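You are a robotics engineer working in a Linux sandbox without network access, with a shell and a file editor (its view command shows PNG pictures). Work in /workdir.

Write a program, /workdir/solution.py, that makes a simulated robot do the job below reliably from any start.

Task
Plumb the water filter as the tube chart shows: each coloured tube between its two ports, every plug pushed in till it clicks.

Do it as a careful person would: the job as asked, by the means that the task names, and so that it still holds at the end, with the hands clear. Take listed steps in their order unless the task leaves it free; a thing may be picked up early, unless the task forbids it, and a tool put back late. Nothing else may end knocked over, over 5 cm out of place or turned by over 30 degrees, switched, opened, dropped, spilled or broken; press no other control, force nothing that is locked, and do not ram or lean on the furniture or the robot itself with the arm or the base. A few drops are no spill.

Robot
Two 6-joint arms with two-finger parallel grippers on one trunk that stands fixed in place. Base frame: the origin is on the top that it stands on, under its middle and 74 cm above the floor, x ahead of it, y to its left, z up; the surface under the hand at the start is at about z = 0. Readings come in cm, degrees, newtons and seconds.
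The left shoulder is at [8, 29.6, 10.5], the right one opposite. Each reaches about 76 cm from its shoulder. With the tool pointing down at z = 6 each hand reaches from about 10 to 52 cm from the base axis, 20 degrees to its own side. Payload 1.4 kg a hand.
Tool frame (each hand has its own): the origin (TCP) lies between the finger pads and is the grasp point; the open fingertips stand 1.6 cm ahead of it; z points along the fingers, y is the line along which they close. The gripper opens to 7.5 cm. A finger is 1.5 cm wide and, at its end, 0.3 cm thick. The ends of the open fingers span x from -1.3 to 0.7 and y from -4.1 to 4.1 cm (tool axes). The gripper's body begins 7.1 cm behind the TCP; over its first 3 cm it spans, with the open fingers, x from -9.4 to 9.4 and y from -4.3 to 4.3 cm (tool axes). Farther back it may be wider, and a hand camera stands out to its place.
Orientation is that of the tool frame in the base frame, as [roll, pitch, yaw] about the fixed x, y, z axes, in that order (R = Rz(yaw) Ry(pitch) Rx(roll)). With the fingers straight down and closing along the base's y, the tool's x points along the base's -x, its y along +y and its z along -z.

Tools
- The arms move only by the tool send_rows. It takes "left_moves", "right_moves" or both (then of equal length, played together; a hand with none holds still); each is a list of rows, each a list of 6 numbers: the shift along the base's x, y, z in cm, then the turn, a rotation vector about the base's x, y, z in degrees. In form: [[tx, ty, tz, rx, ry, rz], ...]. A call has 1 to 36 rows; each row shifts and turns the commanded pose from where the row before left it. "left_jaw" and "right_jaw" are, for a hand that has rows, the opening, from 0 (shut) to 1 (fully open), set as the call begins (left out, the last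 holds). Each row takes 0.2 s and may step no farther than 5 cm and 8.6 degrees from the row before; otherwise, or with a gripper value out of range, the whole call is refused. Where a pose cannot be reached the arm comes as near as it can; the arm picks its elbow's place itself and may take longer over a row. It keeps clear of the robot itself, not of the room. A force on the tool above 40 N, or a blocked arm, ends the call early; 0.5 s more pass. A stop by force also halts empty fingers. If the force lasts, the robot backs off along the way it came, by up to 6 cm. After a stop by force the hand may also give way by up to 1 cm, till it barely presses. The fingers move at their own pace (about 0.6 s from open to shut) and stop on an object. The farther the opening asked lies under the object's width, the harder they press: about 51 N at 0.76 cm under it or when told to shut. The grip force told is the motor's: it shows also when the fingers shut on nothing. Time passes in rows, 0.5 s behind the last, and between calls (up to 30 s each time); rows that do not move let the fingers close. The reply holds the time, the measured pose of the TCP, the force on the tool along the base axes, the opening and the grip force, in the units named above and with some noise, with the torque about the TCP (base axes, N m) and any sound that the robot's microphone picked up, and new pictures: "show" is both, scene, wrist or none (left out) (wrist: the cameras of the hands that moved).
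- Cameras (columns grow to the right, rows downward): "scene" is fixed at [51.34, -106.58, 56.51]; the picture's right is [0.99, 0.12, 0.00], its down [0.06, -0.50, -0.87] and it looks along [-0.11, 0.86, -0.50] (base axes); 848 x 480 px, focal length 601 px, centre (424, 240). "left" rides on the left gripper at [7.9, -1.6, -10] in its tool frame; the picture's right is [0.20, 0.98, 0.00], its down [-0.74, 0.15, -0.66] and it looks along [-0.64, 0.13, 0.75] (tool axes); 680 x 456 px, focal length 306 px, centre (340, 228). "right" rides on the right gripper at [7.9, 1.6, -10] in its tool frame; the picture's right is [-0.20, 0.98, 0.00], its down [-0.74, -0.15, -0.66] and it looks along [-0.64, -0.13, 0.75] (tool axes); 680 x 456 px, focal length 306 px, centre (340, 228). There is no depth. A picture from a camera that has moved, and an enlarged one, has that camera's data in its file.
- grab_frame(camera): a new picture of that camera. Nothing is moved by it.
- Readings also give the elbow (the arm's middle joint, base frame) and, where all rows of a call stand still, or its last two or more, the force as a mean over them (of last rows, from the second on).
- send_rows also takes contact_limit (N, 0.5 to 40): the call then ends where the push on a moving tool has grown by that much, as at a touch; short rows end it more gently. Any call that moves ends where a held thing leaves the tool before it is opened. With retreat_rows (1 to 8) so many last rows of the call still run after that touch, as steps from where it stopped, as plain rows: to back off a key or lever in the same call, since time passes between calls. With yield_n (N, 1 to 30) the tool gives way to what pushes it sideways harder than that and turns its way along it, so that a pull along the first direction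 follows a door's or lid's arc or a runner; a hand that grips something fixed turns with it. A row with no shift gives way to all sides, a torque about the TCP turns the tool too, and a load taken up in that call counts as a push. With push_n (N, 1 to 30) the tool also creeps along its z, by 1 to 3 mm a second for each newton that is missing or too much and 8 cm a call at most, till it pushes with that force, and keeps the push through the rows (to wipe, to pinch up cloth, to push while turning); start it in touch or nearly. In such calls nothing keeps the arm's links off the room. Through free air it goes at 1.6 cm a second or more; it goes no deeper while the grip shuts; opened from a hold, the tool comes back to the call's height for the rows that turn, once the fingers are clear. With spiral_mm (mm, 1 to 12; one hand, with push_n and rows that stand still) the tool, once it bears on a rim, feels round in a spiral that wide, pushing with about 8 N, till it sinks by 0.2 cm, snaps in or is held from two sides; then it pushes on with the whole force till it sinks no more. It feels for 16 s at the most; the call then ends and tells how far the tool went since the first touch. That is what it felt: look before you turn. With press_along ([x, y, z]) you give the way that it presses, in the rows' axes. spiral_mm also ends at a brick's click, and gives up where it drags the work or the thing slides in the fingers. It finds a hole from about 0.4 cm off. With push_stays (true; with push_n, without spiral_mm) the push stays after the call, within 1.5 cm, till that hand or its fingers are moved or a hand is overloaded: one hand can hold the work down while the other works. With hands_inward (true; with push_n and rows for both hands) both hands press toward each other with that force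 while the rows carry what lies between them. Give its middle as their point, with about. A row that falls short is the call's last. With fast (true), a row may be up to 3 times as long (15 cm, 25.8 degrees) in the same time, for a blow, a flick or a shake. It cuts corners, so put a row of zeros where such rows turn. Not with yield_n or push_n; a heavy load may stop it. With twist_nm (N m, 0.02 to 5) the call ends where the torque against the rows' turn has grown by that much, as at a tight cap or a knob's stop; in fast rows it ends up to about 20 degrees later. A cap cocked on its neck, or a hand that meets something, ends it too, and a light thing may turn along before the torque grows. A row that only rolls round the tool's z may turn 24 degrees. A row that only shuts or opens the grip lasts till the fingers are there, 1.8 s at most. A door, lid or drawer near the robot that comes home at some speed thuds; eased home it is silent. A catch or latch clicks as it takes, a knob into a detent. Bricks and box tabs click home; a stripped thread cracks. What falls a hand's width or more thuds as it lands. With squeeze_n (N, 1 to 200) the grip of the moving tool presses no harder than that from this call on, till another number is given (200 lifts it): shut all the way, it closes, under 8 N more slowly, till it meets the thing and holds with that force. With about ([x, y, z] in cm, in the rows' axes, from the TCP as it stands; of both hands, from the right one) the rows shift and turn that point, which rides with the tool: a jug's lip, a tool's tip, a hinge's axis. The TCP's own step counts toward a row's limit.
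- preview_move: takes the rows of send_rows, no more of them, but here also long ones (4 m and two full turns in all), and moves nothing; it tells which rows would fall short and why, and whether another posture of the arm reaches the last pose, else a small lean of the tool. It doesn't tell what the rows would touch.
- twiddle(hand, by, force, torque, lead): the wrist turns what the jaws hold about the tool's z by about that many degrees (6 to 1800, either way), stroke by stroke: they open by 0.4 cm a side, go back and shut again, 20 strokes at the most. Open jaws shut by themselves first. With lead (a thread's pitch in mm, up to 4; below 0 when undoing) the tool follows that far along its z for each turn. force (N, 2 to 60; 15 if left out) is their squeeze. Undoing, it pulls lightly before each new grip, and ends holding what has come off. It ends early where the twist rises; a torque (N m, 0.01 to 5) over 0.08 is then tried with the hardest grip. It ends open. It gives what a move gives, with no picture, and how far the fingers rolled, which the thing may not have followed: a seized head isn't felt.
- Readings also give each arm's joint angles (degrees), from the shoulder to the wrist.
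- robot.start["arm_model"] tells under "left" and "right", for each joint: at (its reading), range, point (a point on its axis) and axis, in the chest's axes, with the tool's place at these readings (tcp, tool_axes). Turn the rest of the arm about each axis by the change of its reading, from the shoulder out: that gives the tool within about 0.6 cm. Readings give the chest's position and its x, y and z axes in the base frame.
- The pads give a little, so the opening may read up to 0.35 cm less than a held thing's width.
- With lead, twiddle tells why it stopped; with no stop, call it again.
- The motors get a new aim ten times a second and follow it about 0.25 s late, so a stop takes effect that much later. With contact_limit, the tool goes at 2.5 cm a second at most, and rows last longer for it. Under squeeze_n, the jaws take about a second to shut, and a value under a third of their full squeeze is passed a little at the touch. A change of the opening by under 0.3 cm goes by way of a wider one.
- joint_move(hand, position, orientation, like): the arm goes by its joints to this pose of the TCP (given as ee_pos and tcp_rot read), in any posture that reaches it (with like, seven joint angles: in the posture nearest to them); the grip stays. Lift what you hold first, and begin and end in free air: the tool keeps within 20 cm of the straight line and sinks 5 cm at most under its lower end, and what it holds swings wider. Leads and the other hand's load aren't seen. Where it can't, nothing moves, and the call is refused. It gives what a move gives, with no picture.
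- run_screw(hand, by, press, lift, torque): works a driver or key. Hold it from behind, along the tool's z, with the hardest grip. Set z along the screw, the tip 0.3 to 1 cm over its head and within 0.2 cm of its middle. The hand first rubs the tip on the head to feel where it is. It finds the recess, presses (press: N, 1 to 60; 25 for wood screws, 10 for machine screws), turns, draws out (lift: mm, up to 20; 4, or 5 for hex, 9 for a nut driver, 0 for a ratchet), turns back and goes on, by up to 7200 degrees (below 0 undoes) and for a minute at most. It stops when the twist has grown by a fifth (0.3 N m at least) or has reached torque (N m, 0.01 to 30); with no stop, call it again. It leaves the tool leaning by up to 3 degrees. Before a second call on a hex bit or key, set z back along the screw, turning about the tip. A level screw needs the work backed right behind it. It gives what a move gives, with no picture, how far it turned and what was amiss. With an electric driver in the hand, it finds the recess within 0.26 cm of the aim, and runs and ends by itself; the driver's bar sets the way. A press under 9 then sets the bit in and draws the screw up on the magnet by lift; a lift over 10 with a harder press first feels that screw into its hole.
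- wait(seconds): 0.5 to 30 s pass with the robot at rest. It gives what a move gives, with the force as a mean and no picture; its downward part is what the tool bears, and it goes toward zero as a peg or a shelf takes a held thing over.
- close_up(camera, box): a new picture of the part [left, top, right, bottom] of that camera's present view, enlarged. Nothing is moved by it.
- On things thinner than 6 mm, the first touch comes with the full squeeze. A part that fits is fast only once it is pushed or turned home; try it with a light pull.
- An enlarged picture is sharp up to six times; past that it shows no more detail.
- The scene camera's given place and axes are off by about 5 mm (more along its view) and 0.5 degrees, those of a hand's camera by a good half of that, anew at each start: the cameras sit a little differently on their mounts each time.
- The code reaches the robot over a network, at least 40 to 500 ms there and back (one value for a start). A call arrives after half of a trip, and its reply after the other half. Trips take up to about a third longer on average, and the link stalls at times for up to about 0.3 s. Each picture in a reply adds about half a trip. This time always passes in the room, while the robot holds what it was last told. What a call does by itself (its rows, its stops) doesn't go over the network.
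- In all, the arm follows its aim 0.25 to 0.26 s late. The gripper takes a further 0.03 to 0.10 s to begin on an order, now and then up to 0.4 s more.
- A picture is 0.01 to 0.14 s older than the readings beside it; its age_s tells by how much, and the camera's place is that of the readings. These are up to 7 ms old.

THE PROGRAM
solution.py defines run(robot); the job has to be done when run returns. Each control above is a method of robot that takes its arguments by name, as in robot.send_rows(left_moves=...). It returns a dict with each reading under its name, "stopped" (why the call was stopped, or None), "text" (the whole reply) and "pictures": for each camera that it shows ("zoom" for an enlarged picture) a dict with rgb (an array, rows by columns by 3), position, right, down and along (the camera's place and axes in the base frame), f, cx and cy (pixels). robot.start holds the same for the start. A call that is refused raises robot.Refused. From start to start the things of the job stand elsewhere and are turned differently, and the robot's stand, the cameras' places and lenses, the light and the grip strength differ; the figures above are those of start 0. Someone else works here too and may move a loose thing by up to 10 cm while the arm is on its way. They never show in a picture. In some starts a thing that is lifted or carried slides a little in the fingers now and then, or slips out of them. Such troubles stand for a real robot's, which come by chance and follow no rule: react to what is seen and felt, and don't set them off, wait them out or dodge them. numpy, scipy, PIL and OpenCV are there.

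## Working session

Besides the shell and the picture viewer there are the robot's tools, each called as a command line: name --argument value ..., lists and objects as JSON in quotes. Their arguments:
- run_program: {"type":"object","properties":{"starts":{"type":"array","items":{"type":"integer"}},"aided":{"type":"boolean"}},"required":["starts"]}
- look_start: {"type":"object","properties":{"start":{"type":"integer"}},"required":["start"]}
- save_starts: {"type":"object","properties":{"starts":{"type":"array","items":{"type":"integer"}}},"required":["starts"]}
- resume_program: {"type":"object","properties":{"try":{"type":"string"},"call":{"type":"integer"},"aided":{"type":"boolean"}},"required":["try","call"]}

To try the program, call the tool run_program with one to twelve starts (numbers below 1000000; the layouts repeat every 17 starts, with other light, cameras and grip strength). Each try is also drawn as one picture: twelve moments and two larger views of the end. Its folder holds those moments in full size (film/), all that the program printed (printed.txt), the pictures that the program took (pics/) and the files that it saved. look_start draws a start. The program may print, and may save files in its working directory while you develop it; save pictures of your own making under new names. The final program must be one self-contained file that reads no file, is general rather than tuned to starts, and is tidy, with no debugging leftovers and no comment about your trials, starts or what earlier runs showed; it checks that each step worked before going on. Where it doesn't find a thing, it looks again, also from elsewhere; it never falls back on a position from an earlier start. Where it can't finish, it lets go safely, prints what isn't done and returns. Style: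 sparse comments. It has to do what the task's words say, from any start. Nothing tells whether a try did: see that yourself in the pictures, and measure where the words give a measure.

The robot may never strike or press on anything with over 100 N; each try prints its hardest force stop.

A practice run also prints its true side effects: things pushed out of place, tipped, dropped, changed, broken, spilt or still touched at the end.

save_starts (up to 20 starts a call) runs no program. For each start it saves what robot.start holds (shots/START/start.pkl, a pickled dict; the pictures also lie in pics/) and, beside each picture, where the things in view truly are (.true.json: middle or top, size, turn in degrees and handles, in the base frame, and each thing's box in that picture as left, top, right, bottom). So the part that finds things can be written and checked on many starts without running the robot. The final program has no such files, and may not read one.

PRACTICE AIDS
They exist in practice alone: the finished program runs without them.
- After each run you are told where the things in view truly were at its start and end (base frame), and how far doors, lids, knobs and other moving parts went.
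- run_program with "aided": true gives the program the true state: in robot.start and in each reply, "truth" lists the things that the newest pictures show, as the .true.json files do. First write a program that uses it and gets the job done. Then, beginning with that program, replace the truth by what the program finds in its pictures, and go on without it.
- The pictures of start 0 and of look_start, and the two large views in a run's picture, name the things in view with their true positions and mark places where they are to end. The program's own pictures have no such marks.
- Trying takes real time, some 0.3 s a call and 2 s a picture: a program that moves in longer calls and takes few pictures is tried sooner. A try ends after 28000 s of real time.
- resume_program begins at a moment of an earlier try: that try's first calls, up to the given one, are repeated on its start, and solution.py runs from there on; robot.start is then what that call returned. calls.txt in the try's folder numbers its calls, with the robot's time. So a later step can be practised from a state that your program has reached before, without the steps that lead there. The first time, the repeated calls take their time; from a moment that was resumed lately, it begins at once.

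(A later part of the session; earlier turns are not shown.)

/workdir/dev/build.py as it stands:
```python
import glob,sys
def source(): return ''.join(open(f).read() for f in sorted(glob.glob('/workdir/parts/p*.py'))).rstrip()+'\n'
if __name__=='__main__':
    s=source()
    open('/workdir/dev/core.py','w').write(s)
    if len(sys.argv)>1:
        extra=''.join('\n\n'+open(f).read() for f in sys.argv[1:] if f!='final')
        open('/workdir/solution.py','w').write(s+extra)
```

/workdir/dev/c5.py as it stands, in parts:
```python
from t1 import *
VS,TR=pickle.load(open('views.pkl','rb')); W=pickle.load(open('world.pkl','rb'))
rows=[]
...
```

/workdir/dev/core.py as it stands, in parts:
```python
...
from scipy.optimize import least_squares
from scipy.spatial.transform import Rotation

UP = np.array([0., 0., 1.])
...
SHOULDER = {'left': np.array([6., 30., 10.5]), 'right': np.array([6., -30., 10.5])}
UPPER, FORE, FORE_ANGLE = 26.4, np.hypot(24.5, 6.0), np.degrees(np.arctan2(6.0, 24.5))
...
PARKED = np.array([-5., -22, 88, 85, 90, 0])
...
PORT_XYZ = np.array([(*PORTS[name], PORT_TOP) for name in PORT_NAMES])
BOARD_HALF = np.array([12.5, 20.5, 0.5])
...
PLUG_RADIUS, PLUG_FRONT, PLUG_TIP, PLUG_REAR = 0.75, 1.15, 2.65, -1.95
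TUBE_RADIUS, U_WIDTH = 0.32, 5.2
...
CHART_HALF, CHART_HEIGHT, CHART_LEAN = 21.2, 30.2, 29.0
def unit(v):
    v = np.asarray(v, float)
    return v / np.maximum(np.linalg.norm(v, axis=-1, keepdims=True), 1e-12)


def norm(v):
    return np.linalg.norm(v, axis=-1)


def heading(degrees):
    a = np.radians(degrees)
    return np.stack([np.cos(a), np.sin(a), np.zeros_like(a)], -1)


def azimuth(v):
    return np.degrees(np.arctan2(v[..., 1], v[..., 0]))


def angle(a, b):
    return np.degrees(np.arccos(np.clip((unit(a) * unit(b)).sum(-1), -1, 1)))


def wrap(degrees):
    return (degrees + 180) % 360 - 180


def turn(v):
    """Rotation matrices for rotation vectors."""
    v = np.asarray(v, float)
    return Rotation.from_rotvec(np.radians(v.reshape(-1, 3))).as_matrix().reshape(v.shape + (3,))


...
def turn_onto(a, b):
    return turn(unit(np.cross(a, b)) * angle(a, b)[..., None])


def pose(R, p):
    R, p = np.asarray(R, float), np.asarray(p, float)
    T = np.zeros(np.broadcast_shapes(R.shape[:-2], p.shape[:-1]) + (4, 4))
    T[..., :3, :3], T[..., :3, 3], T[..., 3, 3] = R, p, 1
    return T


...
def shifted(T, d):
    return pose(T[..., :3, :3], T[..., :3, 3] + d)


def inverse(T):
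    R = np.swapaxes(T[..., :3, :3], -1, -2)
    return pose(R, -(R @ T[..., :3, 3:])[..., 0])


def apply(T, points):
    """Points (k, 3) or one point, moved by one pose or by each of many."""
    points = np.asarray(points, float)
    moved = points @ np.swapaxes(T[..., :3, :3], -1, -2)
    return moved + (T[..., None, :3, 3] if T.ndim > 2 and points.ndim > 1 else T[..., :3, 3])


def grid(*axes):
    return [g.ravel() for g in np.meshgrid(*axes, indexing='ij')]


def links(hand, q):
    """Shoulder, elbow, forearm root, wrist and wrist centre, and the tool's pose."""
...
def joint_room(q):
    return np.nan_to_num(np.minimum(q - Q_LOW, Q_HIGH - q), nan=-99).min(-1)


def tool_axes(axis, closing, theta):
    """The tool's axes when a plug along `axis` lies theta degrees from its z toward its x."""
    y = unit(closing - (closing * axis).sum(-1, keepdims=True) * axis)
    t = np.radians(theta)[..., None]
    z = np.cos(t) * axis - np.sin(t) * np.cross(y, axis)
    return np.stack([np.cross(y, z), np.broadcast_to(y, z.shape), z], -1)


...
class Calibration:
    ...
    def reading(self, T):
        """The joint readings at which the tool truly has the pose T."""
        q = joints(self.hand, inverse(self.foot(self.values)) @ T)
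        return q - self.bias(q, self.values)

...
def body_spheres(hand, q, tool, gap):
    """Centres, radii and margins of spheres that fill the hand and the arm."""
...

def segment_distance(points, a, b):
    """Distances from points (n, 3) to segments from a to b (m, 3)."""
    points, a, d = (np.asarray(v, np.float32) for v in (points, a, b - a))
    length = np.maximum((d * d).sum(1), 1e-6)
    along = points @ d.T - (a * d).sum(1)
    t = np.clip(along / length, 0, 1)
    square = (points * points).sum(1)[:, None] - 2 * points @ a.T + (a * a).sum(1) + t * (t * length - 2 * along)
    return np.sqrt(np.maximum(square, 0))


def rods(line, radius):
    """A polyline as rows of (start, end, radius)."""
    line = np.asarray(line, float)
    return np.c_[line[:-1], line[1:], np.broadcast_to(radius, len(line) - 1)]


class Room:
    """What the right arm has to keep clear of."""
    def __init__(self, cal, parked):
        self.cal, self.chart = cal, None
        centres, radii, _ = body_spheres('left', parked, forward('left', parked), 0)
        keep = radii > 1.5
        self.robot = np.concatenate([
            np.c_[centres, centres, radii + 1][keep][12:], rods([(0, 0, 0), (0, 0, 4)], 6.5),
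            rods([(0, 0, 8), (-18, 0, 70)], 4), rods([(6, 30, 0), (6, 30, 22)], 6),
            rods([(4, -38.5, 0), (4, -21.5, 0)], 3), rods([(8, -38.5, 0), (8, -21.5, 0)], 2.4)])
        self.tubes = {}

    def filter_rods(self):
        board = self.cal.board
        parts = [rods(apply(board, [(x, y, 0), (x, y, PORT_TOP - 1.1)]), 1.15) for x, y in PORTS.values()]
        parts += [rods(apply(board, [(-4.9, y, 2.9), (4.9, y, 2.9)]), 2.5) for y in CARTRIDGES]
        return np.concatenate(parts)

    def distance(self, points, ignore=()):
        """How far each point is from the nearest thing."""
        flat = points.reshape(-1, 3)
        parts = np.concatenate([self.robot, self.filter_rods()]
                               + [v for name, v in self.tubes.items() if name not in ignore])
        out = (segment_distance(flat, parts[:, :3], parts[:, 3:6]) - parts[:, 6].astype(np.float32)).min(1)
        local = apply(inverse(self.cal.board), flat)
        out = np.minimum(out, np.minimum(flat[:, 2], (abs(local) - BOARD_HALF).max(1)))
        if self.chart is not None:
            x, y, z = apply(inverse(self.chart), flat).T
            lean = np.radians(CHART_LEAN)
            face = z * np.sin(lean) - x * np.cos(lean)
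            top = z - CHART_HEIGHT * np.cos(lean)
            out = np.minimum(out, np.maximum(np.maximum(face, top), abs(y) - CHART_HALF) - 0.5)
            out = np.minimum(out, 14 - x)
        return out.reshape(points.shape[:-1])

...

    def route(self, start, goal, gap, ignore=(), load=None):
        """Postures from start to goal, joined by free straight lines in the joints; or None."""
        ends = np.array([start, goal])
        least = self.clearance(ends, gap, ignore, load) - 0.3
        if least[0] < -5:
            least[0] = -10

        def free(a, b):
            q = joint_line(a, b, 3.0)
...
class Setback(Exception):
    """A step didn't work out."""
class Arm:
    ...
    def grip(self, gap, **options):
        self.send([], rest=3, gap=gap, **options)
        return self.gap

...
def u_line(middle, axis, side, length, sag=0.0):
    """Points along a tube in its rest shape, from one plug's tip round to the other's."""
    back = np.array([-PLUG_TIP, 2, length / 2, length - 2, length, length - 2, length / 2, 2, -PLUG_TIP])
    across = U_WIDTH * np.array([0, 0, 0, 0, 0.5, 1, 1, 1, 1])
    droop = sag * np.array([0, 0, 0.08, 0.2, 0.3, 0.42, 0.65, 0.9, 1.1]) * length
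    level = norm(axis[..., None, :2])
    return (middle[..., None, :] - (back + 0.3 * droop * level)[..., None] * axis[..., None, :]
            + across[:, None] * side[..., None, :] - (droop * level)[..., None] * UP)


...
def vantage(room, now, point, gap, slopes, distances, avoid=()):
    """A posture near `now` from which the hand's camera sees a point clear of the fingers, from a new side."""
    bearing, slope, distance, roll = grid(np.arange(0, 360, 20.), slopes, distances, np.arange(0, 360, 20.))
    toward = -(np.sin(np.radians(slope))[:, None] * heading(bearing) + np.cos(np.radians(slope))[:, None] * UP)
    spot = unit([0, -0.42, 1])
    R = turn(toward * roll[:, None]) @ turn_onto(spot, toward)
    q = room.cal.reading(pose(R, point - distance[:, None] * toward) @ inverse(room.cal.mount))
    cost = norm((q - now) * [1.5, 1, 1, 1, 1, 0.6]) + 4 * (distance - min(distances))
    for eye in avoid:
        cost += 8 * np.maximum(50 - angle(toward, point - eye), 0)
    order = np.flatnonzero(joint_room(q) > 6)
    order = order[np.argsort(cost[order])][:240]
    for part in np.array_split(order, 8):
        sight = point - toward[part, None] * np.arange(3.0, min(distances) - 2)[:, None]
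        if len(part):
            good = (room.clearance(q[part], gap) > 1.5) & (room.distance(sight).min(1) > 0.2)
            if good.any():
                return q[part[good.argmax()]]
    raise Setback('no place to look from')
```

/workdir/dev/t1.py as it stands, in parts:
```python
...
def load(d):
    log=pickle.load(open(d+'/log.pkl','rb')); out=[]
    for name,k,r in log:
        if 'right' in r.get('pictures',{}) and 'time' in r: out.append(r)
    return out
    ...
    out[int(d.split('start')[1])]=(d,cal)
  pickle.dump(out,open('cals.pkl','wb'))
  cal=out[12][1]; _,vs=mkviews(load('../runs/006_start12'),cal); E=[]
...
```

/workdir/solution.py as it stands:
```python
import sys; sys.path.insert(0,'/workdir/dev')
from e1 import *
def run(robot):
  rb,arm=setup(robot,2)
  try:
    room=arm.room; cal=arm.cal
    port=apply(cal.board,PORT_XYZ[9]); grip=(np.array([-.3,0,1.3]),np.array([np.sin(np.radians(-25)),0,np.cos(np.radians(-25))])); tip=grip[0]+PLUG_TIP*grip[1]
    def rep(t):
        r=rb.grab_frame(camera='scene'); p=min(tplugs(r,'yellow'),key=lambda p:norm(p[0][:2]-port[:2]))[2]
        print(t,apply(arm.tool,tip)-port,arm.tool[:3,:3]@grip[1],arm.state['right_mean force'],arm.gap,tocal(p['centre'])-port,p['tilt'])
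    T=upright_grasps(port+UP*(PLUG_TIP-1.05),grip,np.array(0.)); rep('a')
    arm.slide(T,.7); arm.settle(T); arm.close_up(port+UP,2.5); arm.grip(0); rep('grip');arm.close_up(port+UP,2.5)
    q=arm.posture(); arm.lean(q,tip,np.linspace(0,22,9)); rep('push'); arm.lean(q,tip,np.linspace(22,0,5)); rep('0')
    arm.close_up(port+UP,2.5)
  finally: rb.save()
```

View /workdir/pics/a.png

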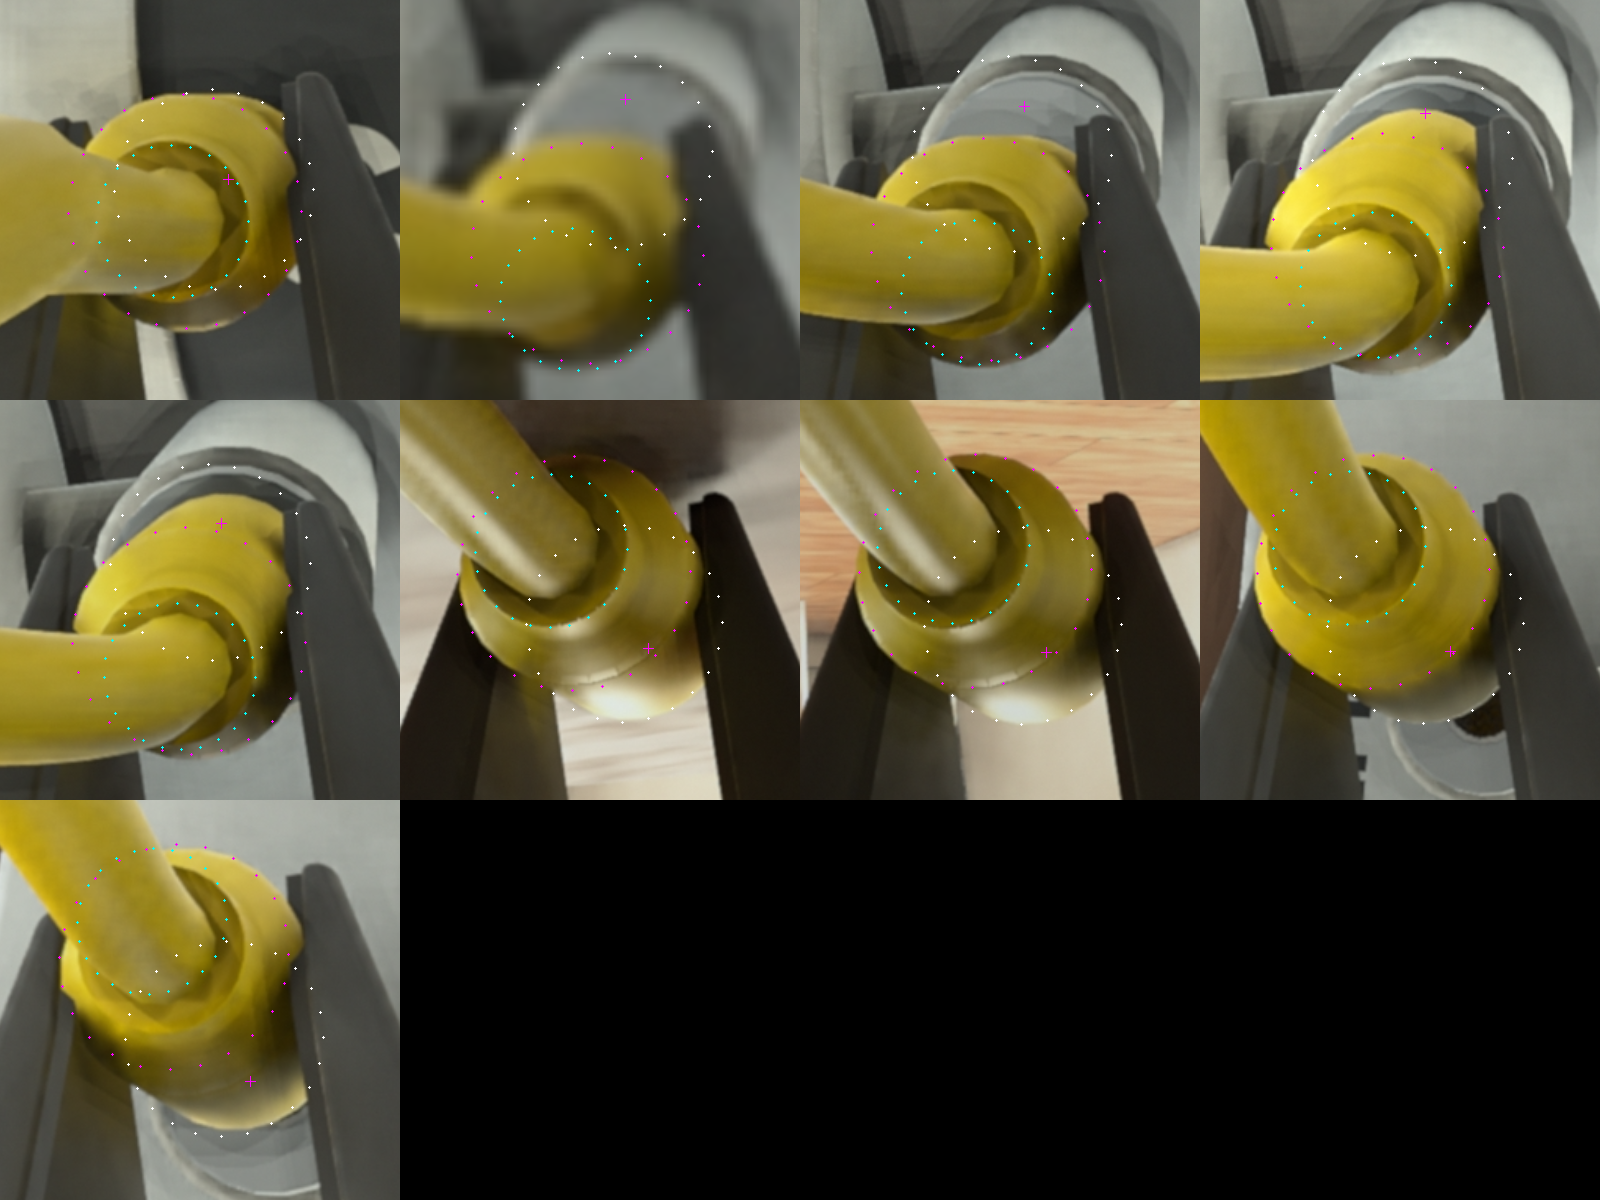

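```bash
cd /workdir; python3 - <<'E'
p='parts/p3_room.py'; s=open(p).read()
old=s[s.index("    def distance(self, points, ignore=()):"):s.index("    def route(self")]
new='''    def firm_distance(self, points, level=False):
        """How far each point is from the nearest firm thing (with level: sideways, on the table)."""
        flat = points.reshape(-1, 3)
        out = rod_distance(flat, np.concatenate([self.robot, self.filter_rods()]))
        out = np.minimum(out, (abs(apply(inverse(self.cal.board), flat)) - BOARD_HALF)[:, :3 - level].max(1))
        if not level:
            out = np.minimum(out, flat[:, 2])
        if self.chart is not None:
            x, y, z = apply(inverse(self.chart), flat).T
            lean = np.radians(CHART_LEAN)
            face = z * np.sin(lean) - x * np.cos(lean)
            top = z - CHART_HEIGHT * np.cos(lean)
            out = np.minimum(out, np.maximum(np.maximum(face, top), abs(y) - CHART_HALF) - 0.5)
            out = np.minimum(out, 14 - x)
        return out.reshape(points.shape[:-1])

    def tube_distance(self, points, ignore=()):
        parts = [v for name, v in self.tubes.items() if name not in ignore]
        if not parts:
            return np.full(points.shape[:-1], 99.0)
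        return rod_distance(points.reshape(-1, 3), np.concatenate(parts)).reshape(points.shape[:-1])

    def distance(self, points, ignore=()):
        return np.minimum(self.firm_distance(points), self.tube_distance(points, ignore))

    def clearances(self, q, gap, ignore=(), load=None):
        """The least room, beyond the margins, to firm things and to tubes in each of the postures q."""
        q = np.atleast_2d(q)
        out = np.full((len(q), 2), -9.0)
        valid = joint_room(q) > 3
        for part in np.array_split(np.flatnonzero(valid), 1 + valid.sum() // 20) if valid.any() else ():
            tool = self.cal.tool(q[part])
            centres, radii, margins = body_spheres('right', q[part], tool, gap)
            shoulder, elbow = links('right', q[part])[0][:2]
            hand, upper = centres[:, :-9], (elbow - shoulder)[:, None]
            t = np.clip(((hand - shoulder[:, None]) * upper).sum(-1) / UPPER ** 2, 0, 1)
            own = np.minimum(norm(hand - shoulder[:, None] - t[..., None] * upper) - 3.5,
                             np.maximum(norm(hand[..., :2] - SHOULDER['right'][:2]) - 5.5, hand[..., 2] - 14))
            out[part, 0] = np.minimum((self.firm_distance(centres) - radii - margins).min(1), (own - radii[:-9]).min(1))
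            out[part, 1] = (self.tube_distance(centres, ignore) - radii - margins).min(1)
            if load is not None:
                out[part, 1] = np.minimum(out[part, 1], self.distance(load(tool), ignore).min(1) - 1)
        return out

    def clearance(self, q, gap, ignore=(), load=None):
        return self.clearances(q, gap, ignore, load).min(1)

'''
s=s.replace(old,new)
old=s[s.index("def segment_distance("):s.index("def rods(")]
new='''def rod_distance(points, parts):
    """Each point's distance from the nearest rod."""
    points, parts = np.asarray(points, np.float32), np.asarray(parts, np.float32)
    a, d = parts[:, :3], parts[:, 3:6] - parts[:, :3]
    length = np.maximum((d * d).sum(1), 1e-6)
    along = points @ d.T - (a * d).sum(1)
    t = np.clip(along / length, 0, 1)
    square = (points * points).sum(1)[:, None] - 2 * points @ a.T + (a * a).sum(1) + t * (t * length - 2 * along)
    return (np.sqrt(np.maximum(square, 0)) - parts[:, 6]).min(1)


'''
s=s.replace(old,new)
s=s.replace("        self.tubes = {}\n","        self.tubes, self.table = {}, None\n")
s=s.replace("    def firm_distance(self","""    def span_table(self):
        \"\"\"Takes the table to reach at least as far as the things that stand and lie on it.\"\"\"
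        corners = [apply(self.cal.board, np.stack(grid([-12.5, 12.5], [-20.5, 20.5], [0]), 1)),
                   apply(self.chart, np.stack(grid([0, 10], [-CHART_HALF, CHART_HALF], [0]), 1)),
                   [(2, -40, 0), (2, 40, 0), (-4, 0, 0)], *[v[:, :3] for v in self.tubes.values()]]
        self.table = ConvexHull(np.concatenate(corners)[:, :2]).equations

    def overhang(self, points):
        return (points[..., :2] @ self.table[:, :2].T + self.table[:, 2]).max(-1)

    def firm_distance(self""")
open(p,'w').write(s)
p='parts/p1_geometry.py'; s=open(p).read()
s=s.replace("from scipy.spatial.transform","from scipy.spatial import ConvexHull\nfrom scipy.spatial.transform")
open(p,'w').write(s)
E
cat > parts/p6_plan.py <<'E'
SLANT = -45.0
OPEN = 3.4
FINGERTIPS = np.array([(x, y, 1.6) for x in (0.55, -0.3) for y in (-0.85, 0.85)])
BEARINGS = np.arange(0, 360, 10.)


def usual_grip(theta):
    """A plug's middle and axis in the tool's axes; one that can be pushed in is held by its rear."""
    t = np.radians(theta)
    axis, pad = np.stack([np.sin(t), 0 * t, np.cos(t)], -1), np.array([0.05, 0, 1.0])
    return pad + ((abs(theta) < 55) * (1.3 - axis @ pad))[..., None] * axis, axis


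def slant_of(grip):
    return np.degrees(np.arctan2(grip[1][..., 0], grip[1][..., 2]))


def holding(grip, middle, axis, closing):
    """Tool poses that bring a held plug to a place, with the fingers closing along a direction."""
    R = tool_axes(axis, closing, slant_of(grip))
    return pose(R, middle - (R @ grip[0][..., None])[..., 0])


def spun(axis, theta, spin):
    """The line of closing that is level, with the fingers pointing down, when spin is 0."""
    across = unit(np.cross(axis, UP) + [1e-6, 0, 0]) * np.sign(theta)[..., None]
    spin = np.radians(spin)[..., None]
    return np.cos(spin) * across + np.sin(spin) * np.cross(axis, across)


def grasps(middle, axis, theta, spin=0.0):
    T = holding(usual_grip(theta), middle, axis, spun(axis, theta, spin))
    return shifted(T, np.maximum(0.1 - apply(T, FINGERTIPS)[..., 2].min(-1), 0)[..., None] * UP)


def drawn_back(T, back, up):
    """The tool moved level, away from an upright plug."""
    return shifted(T, back * unit(np.cross(UP, T[..., :3, 1])) * -1 + up * UP)


def u_line(middle, axis, side, length, sag=0.0):
    """Points along a tube in its rest shape, from one plug's tip round to the other's."""
    back = np.array([-PLUG_TIP, 2, length / 2, length - 2, length, length - 2, length / 2, 2, -PLUG_TIP])
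    across = U_WIDTH * np.array([0, 0, 0, 0, 0.5, 1, 1, 1, 1])
    droop = sag * np.array([0, 0, 0.08, 0.2, 0.3, 0.42, 0.65, 0.9, 1.1]) * length
    level = norm(axis[..., None, :2])
    return (middle[..., None, :] - (back + 0.3 * droop * level)[..., None] * axis[..., None, :]
            + across[:, None] * side[..., None, :] - (droop * level)[..., None] * UP)


def densify(line, parts=3):
    t = np.linspace(0, 1, parts, endpoint=False)[:, None]
    inner = line[..., :-1, None, :] * (1 - t) + line[..., 1:, None, :] * t
    return np.concatenate([inner.reshape(line.shape[:-2] + (-1, 3)), line[..., -1:, :]], -2)


def plug_rod(middle, axis):
    return rods([middle + 0.9 * axis, middle - 0.8 * axis], PLUG_RADIUS)


def arch_rods(a, b, axis, length):
    """A tube from an upright plug at a to a plug at b."""
    span = (b - a) * [1, 1, 0]
    rise = np.sqrt(max((length + 1) ** 2 - 0.22 * norm(span) ** 2, 16))
    top = (a + b) / 2 + rise * UP
    knee = 0.8 * unit(span) * (1 + norm(span) / 6)
    line = [a, a + 0.35 * rise * UP, top - knee - 1.5 * UP, top, top + knee - 1.5 * UP, b - 0.35 * rise * axis, b]
    return np.concatenate([rods(line, [0.4, 0.7, 0.8, 0.8, 0.7, 0.4]), plug_rod(a, -UP), plug_rod(b, axis)])


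def ease(room, poses, gap, ignore=(), keep=80, bonus=0.0):
    """How comfortable each sequence of tool poses is: about 1 at best, below -5 if it is not possible."""
    q = room.cal.reading(poses)
    limber = np.minimum(joint_room(q).min(-1) - 4, 12) / 20
    order = np.argsort(-limber - bonus)
    tried = order[limber[order] > 0][:keep]
    firm, soft = room.clearances(q[tried].reshape(-1, 6), gap, ignore).reshape(q[tried].shape[:2] + (2,)).min(1).T
    rated = np.full(len(q), -9.0)
    rated[tried] = np.where(firm < -0.25, -9, limber[tried] + 1.5 * np.minimum(firm, 0.15) + 0.3 * np.minimum(soft, 0.6))
    return rated + bonus


def port_ease(room, port, grip, colour):
    """The ease of pushing a held plug into a port and leaving it, for each bearing."""
    seated = holding(grip, port + PLUG_FRONT * UP, -UP, heading(BEARINGS))
    return ease(room, np.stack([seated, shifted(seated, 5.5 * UP), drawn_back(seated, 4, 2)], 1), 2.2, (colour,))


def second_grasp(room, plug, ends):
    """The best way to take a hanging plug to a port, whose ease is given for each slant.

    Gives its rating, the slant and spin of the grasp, and the bearing at the port.
    """
    theta, spin = grid(list(ends), BEARINGS)
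    T = grasps(plug[0], plug[1], theta, spin)
    twist = abs(wrap(azimuth(T[:, :3, 1])[:, None] - BEARINGS))
    then = np.array([ends[t] for t in theta]) - (twist / 90) ** 2
    poses = np.stack([T, drawn_back(T, 2.5, 1), drawn_back(T, 5, 2), shifted(T, max(11.5 - plug[0][2], 1) * UP)], 1)
    rated = ease(room, poses, OPEN, keep=100, bonus=then.max(1) - abs(theta + 30) / 100)
    k = rated.argmax()
    return rated[k], theta[k], spin[k], BEARINGS[then[k].argmax()]


def end_ease(room, port, colour):
    return {theta: port_ease(room, port, usual_grip(theta), colour) for theta in np.arange(-45, -14, 5.)}


def first_ports(room, colour, ports, length):
    """For either side (along the tool's y) that the other plug may be on: a rating, a port and a bearing."""
    places = apply(room.cal.board, PORT_XYZ[ports])
    ends, best, lying = [end_ease(room, place, colour) for place in places], {}, room.tubes.get(colour)
    for k, side in zip(*grid([0, 1], [1, -1])):
        seat, away = places[k] + PLUG_FRONT * UP, side * heading(BEARINGS)
        crowd = room.tube_distance(densify(u_line(seat, -UP, away, length)), (colour,)).min(1)
        rated = ends[k][SLANT] - (angle(away, places[1 - k] - places[k]) / 70) ** 2 + 0.3 * np.minimum(crowd - 2, 0)
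        for j in [j for j in np.argsort(-rated)[:3] if rated[j] > -5]:
            then = []
            for height in (5.0, 8.4):
                hanging = (seat + 4.6 * away[j]) * [1, 1, 0] + height * UP
                room.tubes[colour] = arch_rods(seat, hanging, -UP, length)
                then.append(max(second_grasp(room, (hanging, -UP), ends[1 - k])[0], -3))
            best[side] = max(best.get(side, (-9,)), (rated[j] + np.mean(then), ports[k], BEARINGS[j]))
    room.tubes[colour] = lying
    return best


def pick_ways(T, lift):
    return np.stack([T, shifted(T, 5 * UP), shifted(T, lift * UP)], -3)


def places_to_lay(room, colour, length, side):
    """Free places (midway between the plugs), directions and ratings for a tube to be picked at the slant."""
    x, y, yaw = grid(np.arange(-20, 75, 2.5), np.arange(-90, 35, 2.5), np.arange(0, 360, 10.))
    centre = np.stack([x, y, np.full_like(x, PLUG_RADIUS)], 1)
    keep = np.maximum(room.overhang(centre), room.overhang(centre - length * heading(yaw)) - 3) < 0
    keep[keep] = np.repeat(room.firm_distance(centre[::36], True) > 4, 36)[keep]
    centre, yaw = centre[keep], yaw[keep]
    for swing in (10, -10):
        middle = centre - side * U_WIDTH / 2 * heading(yaw + 90)
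        keep = joint_room(room.cal.reading(pick_ways(grasps(middle, heading(yaw + swing), SLANT), 9))).min(1) > 6
        centre, yaw, middle = centre[keep], yaw[keep], middle[keep]
    line = densify(u_line(middle, heading(yaw), side * heading(yaw + 90), length), 2)
    free = np.minimum(room.firm_distance(line, True).min(1), room.tube_distance(line, (colour,)).min(1) + 0.5)
    bonus = np.where(room.firm_distance(line, True).min(1) < 1.5, -9, 0.3 * (np.minimum(free, 3.5) - 3.5))
    ways = np.concatenate([pick_ways(grasps(middle, heading(yaw + swing), SLANT), 9)[:, ::2] for swing in (10, -10)], 1)
    rated = ease(room, ways, OPEN, (colour,), 300, bonus)
    return centre[rated > -5], yaw[rated > -5], rated[rated > -5]


def lay_way(room, colour, grip, places, start):
    """The rating and the tool pose for laying down a tube; its other plug is on the grip's side grip[2]."""
    centre, yaw, rated = (np.repeat(v, 3, 0) for v in places)
    theta, axis = slant_of(grip), heading(yaw)
    closing = spun(axis, theta, np.tile([0., -20, 20], len(places[0])))
    dip = np.radians(max(-SLANT - abs(theta), 0) if theta < 0 else max(60 - theta, 0))
    T = holding(grip, centre - grip[2] * U_WIDTH / 2 * spun(axis, theta, 0.0) + (0.15 + PLUG_TIP * np.sin(dip)) * UP,
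                np.cos(dip) * axis - np.sin(dip) * UP, closing)
    T = shifted(T, np.maximum(0.25 - apply(T, FINGERTIPS)[..., 2].min(-1), 0)[:, None] * UP)
    bonus = rated - norm(centre - start) / 150 - 0.8 * abs(closing[:, 2])
    rated = ease(room, pick_ways(T, 13), 2.4, (colour,), 40, bonus)
    return (rated.max(), T[rated.argmax()]) if len(T) else (-9, None)


def vantage(room, now, point, gap, slopes, distances, apart=(), beside=None):
    """A posture near `now` from which the hand's camera sees a point clear of the fingers.

    The line of sight is to differ from those of the eyes `apart`, and to miss the point `beside`.
    """
    bearing, slope, distance, roll = grid(np.arange(0, 360, 20.), slopes, distances, np.arange(0, 360, 20.))
    toward = -(np.sin(np.radians(slope))[:, None] * heading(bearing) + np.cos(np.radians(slope))[:, None] * UP)
    R = turn(toward * roll[:, None]) @ turn_onto(unit([0, -0.36, 1]), toward)
    q = room.cal.reading(pose(R, point - distance[:, None] * toward) @ inverse(room.cal.mount))
    cost = norm((q - now) * [1.5, 1, 1, 1, 1, 0.6]) + 4 * (distance - min(distances))
    for eye in apart:
        cost += 8 * np.maximum(55 - angle(toward, point - eye), 0)
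    if beside is not None:
        cost += 150 * np.maximum(0.6 - abs(np.cross(heading(bearing), unit(beside - point))[:, 2]), 0)
    order = np.flatnonzero(joint_room(q) > 6)
    order = order[np.argsort(cost[order])][:600]
    for part in np.array_split(order, 20):
        sight = point - toward[part, None] * np.arange(3.0, min(distances) - 2)[:, None]
        if len(part):
            good = (room.clearance(q[part], gap) > 1.5) & (room.distance(sight).min(1) > 0.2)
            if good.any():
                return q[part[good.argmax()]]
    raise Setback('no place to look from')


E
cd dev; python3 build.py; cat > g1.py <<'E'
from t1 import *
cals=pickle.load(open('cals.pkl','rb')); W=pickle.load(open('world.pkl','rb'))
CH={'red':[0,11],'orange':[1,10],'yellow':[2,9],'green':[3,8],'black':[4,7],'blue':[5,6]}
for s in (list(map(int,sys.argv[1:])) or sorted(W)):
    cal=cals[s][1]; room=Room(cal,PARKED); room.chart=W[s][1]; L={}
    for c,(pl,tr) in W[s][2].items():
        room.tubes[c]=np.concatenate([np.c_[tr,tr,np.full(len(tr),.55)]]+[plug_rod(*p[:2]) for p in pl]); L[c]=norm(tr-pl[0][0]).max()
    room.span_table(); print('start',s)
    for c,ports in CH.items():
        t=time.time(); ln=L[c]-.7; best=first_ports(room,c,np.array(ports),ln); t1=time.time()-t
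        side=max(best,key=best.get); t=time.time(); P=places_to_lay(room,c,ln,side); t2=time.time()-t
        print(' %-6s L%.1f'%(c,ln),' '.join('%+d:%.2f p%d b%d'%(k,v[0],v[1],wrap(v[2]-cal.values[21])) for k,v in best.items()),'| places',len(P[0]),'%.2f'%P[2].max() if len(P[0]) else '',P[0][P[2].argmax()][:2] if len(P[0]) else '',P[1][P[2].argmax()] if len(P[0]) else '','%.1fs %.1fs'%(t1,t2))
        a,b=apply(cal.board,PORT_XYZ[ports])+1.15*UP; room.tubes[c]=arch_rods(a,b,-UP,ln)
E
python3 - <<'E'
from core import *
T=holding(usual_grip(np.array(-45.)),np.zeros(3),-UP,heading(0.)); print(T.round(2)); print(drawn_back(T,4,2)[:3,3]-T[:3,3])
E
python3 g1.py
```

```text
[[-0.    1.    0.    0.  ]
 [ 0.71  0.    0.71 -0.74]
 [ 0.71  0.   -0.71  1.3 ]
 [ 0.    0.    0.    1.  ]]
[ 0. -4.  2.]
start 0
 red    L14.3 +1:1.60 p11 b-153 -1:1.68 p11 b-23 | places 190 1.00 [ 25. -50.] 320.0 4.9s 2.2s
 orange L15.6 +1:-2.98 p10 b-173 -1:-2.57 p10 b-23 | places 237 1.00 [-5. 20.] 160.0 2.7s 1.6s
 yellow L15.9 +1:-3.25 p9 b166 -1:-2.92 p9 b-63 | places 280 1.00 [-5. 20.] 160.0 2.1s 1.4s
 green  L16.3 +1:1.48 p3 b-73 -1:1.94 p8 b-53 | places 277 1.00 [-5. 20.] 160.0 4.7s 1.2s
 black  L16.3 +1:2.08 p7 b156 -1:1.75 p7 b-63 | places 286 1.00 [-2.5 17.5] 150.0 3.4s 0.9s
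 blue   L9.2 +1:2.55 p5 b-83 -1:2.05 p6 b-73 | places 249 1.00 [ 5.  12.5] 140.0 3.6s 0.9s
start 1
 red    L14.6 +1:2.43 p0 b8 -1:2.12 p11 b-1 | places 298 1.00 [ 2.5 15. ] 140.0 2.4s 2.4s
 orange L15.2 +1:1.78 p1 b18 -1:1.83 p10 b-11 | places 250 1.00 [ 2.5 17.5] 140.0 2.8s 2.1s
 yellow L16.0 +1:2.37 p2 b-21 -1:1.82 p9 b-11 | places 300 1.00 [ 0.  17.5] 140.0 2.7s 2.0s
 green  L16.0 +1:2.74 p3 b-31 -1:2.13 p8 b-31 | places 300 1.00 [12.5  5. ] 130.0 3.0s 1.8s
 black  L16.4 +1:2.43 p4 b-41 -1:2.47 p7 b-41 | places 287 1.00 [12.5 17.5] 140.0 2.6s 1.3s
 blue   L9.6 +1:2.80 p5 b-61 -1:1.89 p6 b-41 | places 280 1.00 [ 22.5 -62.5] 330.0 2.5s 1.1s
start 2
 red    L14.4 +1:2.54 p0 b12 -1:2.24 p11 b2 | places 281 1.00 [ 0. 15.] 150.0 4.1s 2.3s
 orange L15.3 +1:2.16 p1 b12 -1:2.00 p10 b-17 | places 285 1.00 [ 0. 15.] 150.0 3.9s 2.2s
 yellow L16.2 +1:2.56 p2 b-17 -1:1.87 p9 b-17 | places 300 1.00 [ 0.  17.5] 140.0 4.3s 1.9s
 green  L15.6 +1:2.51 p3 b-37 -1:2.03 p8 b-37 | places 300 1.00 [ 2.5 15. ] 150.0 4.0s 1.4s
 black  L16.4 +1:2.15 p4 b-47 -1:2.31 p7 b-37 | places 279 1.00 [12.5 12.5] 110.0 3.7s 1.3s
 blue   L9.8 +1:2.79 p5 b-67 -1:2.17 p6 b-67 | places 277 1.00 [17.5 22.5] 80.0 3.8s 1.1s
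start 3
 red    L14.5 +1:2.84 p0 b-21 -1:2.54 p11 b-21 | places 255 1.00 [ 25.  -47.5] 260.0 5.4s 1.8s
 orange L13.0 +1:2.93 p1 b-31 -1:2.10 p10 b-21 | places 282 1.00 [20. 30.] 70.0 4.7s 1.8s
 yellow L16.0 +1:2.58 p2 b-41 -1:0.93 p2 b-151 | places 300 1.00 [ 25.  -47.5] 270.0 4.3s 1.6s
 green  L16.1 +1:2.56 p3 b-51 -1:2.25 p8 b-51 | places 300 1.00 [ 25.  -47.5] 270.0 3.9s 1.3s
 black  L15.5 +1:2.36 p4 b-61 -1:1.51 p7 b-61 | places 300 1.00 [ 25.  -47.5] 270.0 2.4s 1.1s
 blue   L9.9 +1:2.82 p5 b-71 -1:2.45 p6 b-61 | places 263 1.00 [15. 10.] 70.0 3.0s 0.9s
start 5
 red    L14.4 +1:2.50 p0 b15 -1:2.36 p11 b-4 | places 282 1.00 [ 0. 15.] 150.0 5.0s 2.8s
 orange L15.5 +1:2.17 p1 b15 -1:2.06 p10 b-4 | places 291 1.00 [ 0. 15.] 150.0 5.4s 2.2s
 yellow L16.1 +1:2.64 p2 b-24 -1:1.94 p9 b-14 | places 299 1.00 [ 0. 15.] 150.0 5.3s 1.9s
 green  L16.1 +1:2.67 p3 b-44 -1:2.25 p8 b-34 | places 300 1.00 [ 0. 15.] 150.0 4.9s 1.6s
 black  L16.2 +1:2.36 p4 b-44 -1:2.49 p7 b-34 | places 282 1.00 [12.5  7.5] 110.0 3.9s 1.4s
 blue   L9.6 +1:2.89 p5 b-64 -1:2.07 p6 b-44 | places 276 1.00 [17.5 25. ] 80.0 4.2s 1.1s
start 6
 red    L14.4 +1:2.62 p0 b-27 -1:2.15 p11 b-27 | places 300 1.00 [ 27.5 -45. ] 0.0 2.5s 2.0s
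 orange L15.6 +1:2.32 p1 b-37 -1:1.24 p1 b-157 | places 300 1.00 [15.  17.5] 20.0 2.3s 2.2s
 yellow L15.9 +1:2.14 p2 b-47 -1:0.87 p2 b-177 | places 300 1.00 [15.  17.5] 20.0 1.8s 1.5s
 green  L16.5 +1:2.15 p3 b-57 -1:1.89 p8 b-57 | places 300 1.00 [15. 20.] 30.0 1.9s 1.7s
 black  L16.5 +1:1.23 p4 b-67 -1:0.30 p7 b-67 | places 300 1.00 [15. 20.] 30.0 1.1s 1.0s
 blue   L10.4 +1:2.55 p5 b-67 -1:2.14 p6 b-67 | places 278 1.00 [17.5  0. ] 50.0 1.0s 0.9s
start 9
 red    L15.4 +1:2.76 p0 b-18 -1:2.45 p11 b-18 | places 279 1.00 [ 22.5 -47.5] 260.0 5.0s 2.2s
 orange L15.3 +1:2.59 p1 b-48 -1:1.62 p10 b-28 | places 280 1.00 [ 22.5 -47.5] 260.0 5.1s 1.7s
 yellow L16.1 +1:2.36 p2 b-58 -1:1.20 p2 b-178 | places 300 1.00 [ 22.5 -47.5] 260.0 3.8s 1.6s
 green  L16.2 +1:2.42 p3 b-58 -1:2.15 p8 b-58 | places 300 1.00 [ 0. 15.] 150.0 3.6s 1.3s
 black  L16.2 +1:1.88 p4 b-68 -1:0.83 p7 b-58 | places 300 1.00 [ 0. 15.] 150.0 2.0s 1.0s
 blue   L10.2 +1:2.74 p5 b-68 -1:2.42 p6 b-68 | places 269 1.00 [15.  12.5] 80.0 2.6s 0.8s
start 10
 red    L14.7 +1:2.69 p0 b-3 -1:2.34 p11 b-13 | places 279 1.00 [ 0. 15.] 150.0 4.9s 2.2s
 orange L15.5 +1:2.65 p1 b-23 -1:2.13 p10 b-13 | places 288 1.00 [ 0. 15.] 150.0 4.7s 2.1s
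 yellow L16.4 +1:2.65 p2 b-33 -1:1.66 p9 b-23 | places 298 1.00 [ 0. 15.] 150.0 4.8s 1.7s
 green  L15.9 +1:2.70 p3 b-43 -1:2.29 p8 b-43 | places 299 1.00 [ 0. 15.] 150.0 4.1s 1.5s
 black  L16.6 +1:2.42 p4 b-53 -1:2.39 p7 b-43 | places 300 1.00 [ 0. 15.] 150.0 3.1s 1.2s
 blue   L9.6 +1:2.89 p5 b-63 -1:2.29 p6 b-63 | places 287 1.00 [22.5  0. ] 30.0 4.1s 1.2s
start 11
 red    L14.4 +1:2.83 p0 b-25 -1:2.37 p11 b-25 | places 243 1.00 [ 22.5 -47.5] 260.0 4.1s 2.0s
 orange L15.5 +1:2.65 p1 b-35 -1:1.59 p10 b-25 | places 266 1.00 [20.  22.5] 110.0 4.1s 1.7s
 yellow L16.2 +1:2.61 p2 b-45 -1:1.14 p2 b-175 | places 300 1.00 [20.  22.5] 110.0 3.5s 1.5s
 green  L16.1 +1:2.49 p3 b-55 -1:2.13 p8 b-55 | places 300 1.00 [ 22.5 -47.5] 260.0 2.6s 1.2s
 black  L16.2 +1:1.84 p4 b-65 -1:0.93 p7 b-65 | places 300 1.00 [20.  22.5] 110.0 2.0s 1.0s
 blue   L9.7 +1:2.76 p5 b-65 -1:2.46 p6 b-65 | places 267 1.00 [15.  5.] 70.0 2.3s 0.8s
start 12
 red    L14.3 +1:2.51 p0 b3 -1:2.22 p11 b3 | places 284 1.00 [ 0.  17.5] 140.0 3.8s 2.2s
 orange L15.8 +1:1.90 p1 b13 -1:2.05 p10 b-16 | places 220 1.00 [ 30. -65.] 310.0 4.0s 2.1s
 yellow L16.1 +1:2.61 p2 b-26 -1:1.84 p9 b-16 | places 292 1.00 [ 0.  17.5] 140.0 3.8s 2.1s
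 green  L15.6 +1:2.74 p3 b-36 -1:2.23 p8 b-36 | places 299 1.00 [ 0. 15.] 150.0 4.2s 1.4s
 black  L16.1 +1:2.42 p4 b-46 -1:2.39 p7 b-36 | places 300 1.00 [ 2.5 15. ] 140.0 3.6s 1.3s
 blue   L10.1 +1:2.90 p5 b-56 -1:2.04 p6 b-66 | places 275 1.00 [15.   2.5] 90.0 3.9s 1.0s
start 13
 red    L14.6 +1:2.54 p0 b-25 -1:2.25 p11 b-25 | places 183 1.00 [ 27.5 -40. ] 10.0 2.5s 2.0s
 orange L15.4 +1:2.29 p1 b-35 -1:1.11 p1 b-155 | places 226 1.00 [22.5 22.5] 110.0 2.3s 2.0s
 yellow L15.9 +1:2.25 p2 b-45 -1:0.88 p9 b-55 | places 287 1.00 [22.5 22.5] 110.0 2.2s 1.4s
 green  L15.8 +1:2.27 p3 b-55 -1:1.92 p8 b-55 | places 290 1.00 [12.5 -7.5] 110.0 1.9s 1.5s
 black  L16.4 +1:1.72 p4 b-65 -1:0.76 p7 b-65 | places 285 1.00 [12.5 -7.5] 110.0 1.3s 1.1s
 blue   L9.9 +1:2.63 p5 b-65 -1:2.27 p6 b-65 | places 266 1.00 [12.5  2.5] 100.0 1.9s 1.2s
```

```bash
cd /workdir/dev; cat > g2.py <<'E'
from t1 import *
cals=pickle.load(open('cals.pkl','rb')); W=pickle.load(open('world.pkl','rb'))
s=0; cal=cals[s][1]; room=Room(cal,PARKED); room.chart=W[s][1]; P=apply(cal.board,PORT_XYZ); print(cal.values[19:],P[1],P[2])
room.tubes['red']=arch_rods(P[0]+1.15*UP,P[11]+1.15*UP,-UP,14.5)
for p in (1,2):
  if p==2: room.tubes['o']=arch_rods(P[1]+1.15*UP,P[10]+1.15*UP,-UP,15.5)
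  for th in (-45,-35,-25,-20,-15,-10):
    T=holding(usual_grip(np.array(float(th))),P[p]+1.15*UP,-UP,heading(BEARINGS)); out=[]
    for k in range(36):
        q=cal.reading(np.array([T[k],shifted(T[k],5.5*UP),drawn_back(T[k],4,2)])); jr=joint_room(q)
        if jr[0]>2:
            c=room.clearances(q,2.2); out.append('b%d j%s f%s s%.1f'%(wrap(BEARINGS[k]-cal.values[21]),jr.astype(int),c[:,0].round(1),c[0,1]))
    print(p,th,len(out),' | '.join(out[::max(1,len(out)//5)]))
E
python3 g2.py
```

```text
[ 28.08 -24.77  43.79] [ 14.22 -22.6    6.1 ] [ 19.07 -27.65   6.1 ]
1 -45 20 b-43 j[ 7 -7  1] f[-1.7 -9.  -9. ] s5.8 | b-3 j[ 8 -6  0] f[ 1. -9. -9.] s5.6 | b36 j[ 3 -9 -4] f[-0.3 -9.  -9. ] s4.9 | b166 j[ 6 -7  0] f[ 1. -9. -9.] s-2.5 | b-153 j[ 9 -5  2] f[-0.1 -9.  -9. ] s1.5
1 -35 29 b-43 j[ 6 -7  1] f[-1.9 -9.  -9. ] s5.9 | b6 j[ 8 -4  2] f[ 1.5 -9.  -9. ] s4.9 | b56 j[ 4 -8 -1] f[ 1.5 -9.  -9. ] s3.6 | b106 j[ 4 -8 -2] f[ 1.1 -9.  -9. ] s-4.1 | b156 j[ 7 -5  1] f[ 1.4 -9.  -9. ] s-2.0 | b-153 j[ 9 -4  3] f[-0.3 -9.   1.3] s1.5
1 -25 30 b-43 j[ 6 -5  1] f[-1.6 -9.  -9. ] s3.4 | b16 j[10 -2  5] f[ 1.3 -9.   3.6] s4.5 | b76 j[ 8 -4  2] f[ 1.3 -9.  -9. ] s0.8 | b136 j[ 9 -3  4] f[ 1.3 -9.   3.1] s-3.1 | b-163 j[10 -2  5] f[ 0.5 -9.   2.3] s0.6
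1 -20 31 b-43 j[ 7 -4  1] f[-1. -9. -9.] s2.2 | b16 j[11 -1  7] f[ 1.3 -9.   3.6] s4.5 | b76 j[10 -2  5] f[ 1.3 -9.   3.5] s1.0 | b136 j[11 -2  6] f[ 1.3 -9.   3.1] s-3.4 | b-163 j[10 -1  6] f[ 0.6 -9.   2.1] s0.8 | b-53 j[ 5 -5 -1] f[-2.3 -9.  -9. ] s2.4
1 -15 32 b-43 j[ 7 -3  2] f[-1. -9. -9.] s0.9 | b16 j[12  0  8] f[ 1.2 -9.   3.7] s4.6 | b76 j[12  0  8] f[ 1.2 -9.   3.4] s1.1 | b136 j[12  0  8] f[ 1.2 -9.   3.1] s-2.9 | b-163 j[10 -1  6] f[ 0.7 -9.   1.9] s0.7 | b-63 j[ 4 -4 -4] f[-3.3 -9.  -9. ] s1.6
1 -10 31 b-43 j[ 7 -2  2] f[-0.9 -9.  -9. ] s-0.3 | b16 j[13  0 10] f[ 1.2 -9.   3.7] s4.4 | b76 j[13  1 11] f[ 0.9 -9.   3.2] s0.9 | b136 j[13  1 11] f[ 1.2 -9.   3.1] s-2.0 | b-163 j[10  0  7] f[ 0.7 -9.   1.7] s0.8 | b-53 j[ 6 -3  0] f[-2.3 -9.  -9. ] s-0.1
2 -45 22 b-43 j[10 -3  3] f[ 1.6 -9.   4.2] s4.8 | b-3 j[ 3 -8 -3] f[ 0.5 -9.  -9. ] s5.6 | b126 j[ 5 -7 -2] f[-0.3 -9.  -9. ] s-3.3 | b166 j[12 -2  4] f[ 0.6 -9.   1. ] s-2.6 | b-153 j[ 6 -8 -1] f[-3.4 -9.  -9. ] s-1.2 | b-63 j[12 -2  4] f[ 1.4 -9.   2.5] s4.6
2 -35 33 b-43 j[12 -1  5] f[ 1.4 -9.   4.3] s4.5 | b16 j[ 5 -7 -1] f[ 1.3 -9.  -9. ] s3.3 | b76 j[ 3 -8 -3] f[ 1.5 -9.  -9. ] s0.0 | b136 j[10 -3  3] f[ 1.4 -9.   3.6] s-3.3 | b-163 j[10 -2  1] f[-1.5 -9.  -9. ] s-1.9 | b-73 j[12 -1  4] f[ 0.1 -9.   0.8] s4.5
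2 -25 33 b-43 j[13  0  7] f[ 1.3 -9.   4.3] s2.1 | b16 j[ 9 -3  3] f[ 1.3 -9.   3.6] s2.4 | b76 j[ 8 -4  2] f[ 1.3 -9.  -9. ] s0.5 | b136 j[12  0  7] f[ 1.3 -9.   4. ] s-1.7 | b-163 j[11  0  2] f[-1.4 -9.  -9. ] s-1.9 | b-73 j[12  0  5] f[ 0.  -9.   1.1] s3.3
2 -20 31 b-43 j[14  1  8] f[ 1.3 -9.   4.3] s0.8 | b16 j[11 -1  6] f[ 1.3 -9.   3.6] s2.3 | b76 j[10 -2  5] f[ 1.3 -9.   3.7] s0.6 | b136 j[13  0  8] f[ 1.3 -9.   3.9] s-2.6 | b-163 j[11  0  2] f[-1.5 -9.  -9. ] s-2.3 | b-53 j[14  1  8] f[ 1.3 -9.   2.9] s1.2
2 -15 31 b-43 j[14  2  9] f[ 1.2 -9.   4. ] s-0.4 | b16 j[13  0  9] f[ 1.2 -9.   3.7] s2.3 | b76 j[12  0  8] f[ 1.2 -9.   3.6] s0.7 | b136 j[14  1 10] f[ 1.2 -9.   3.9] s-3.6 | b-163 j[12  1  3] f[-1.  -9.  -0.3] s-2.1 | b-53 j[14  2  9] f[ 1.2 -9.   2.9] s0.0
2 -10 29 b-43 j[14  2 10] f[ 1.2 -9.   3.7] s-1.7 | b6 j[15  2 12] f[ 1.2 -9.   3.8] s1.5 | b56 j[15  2 11] f[ 1.2 -9.   3.7] s1.6 | b106 j[15  2 12] f[ 1.2 -9.   3.6] s-2.3 | b156 j[14  2 10] f[ 1.2 -9.   3.7] s-2.7 | b-83 j[9 0 3] f[-0.7 -9.  -0.1] s1.8
```

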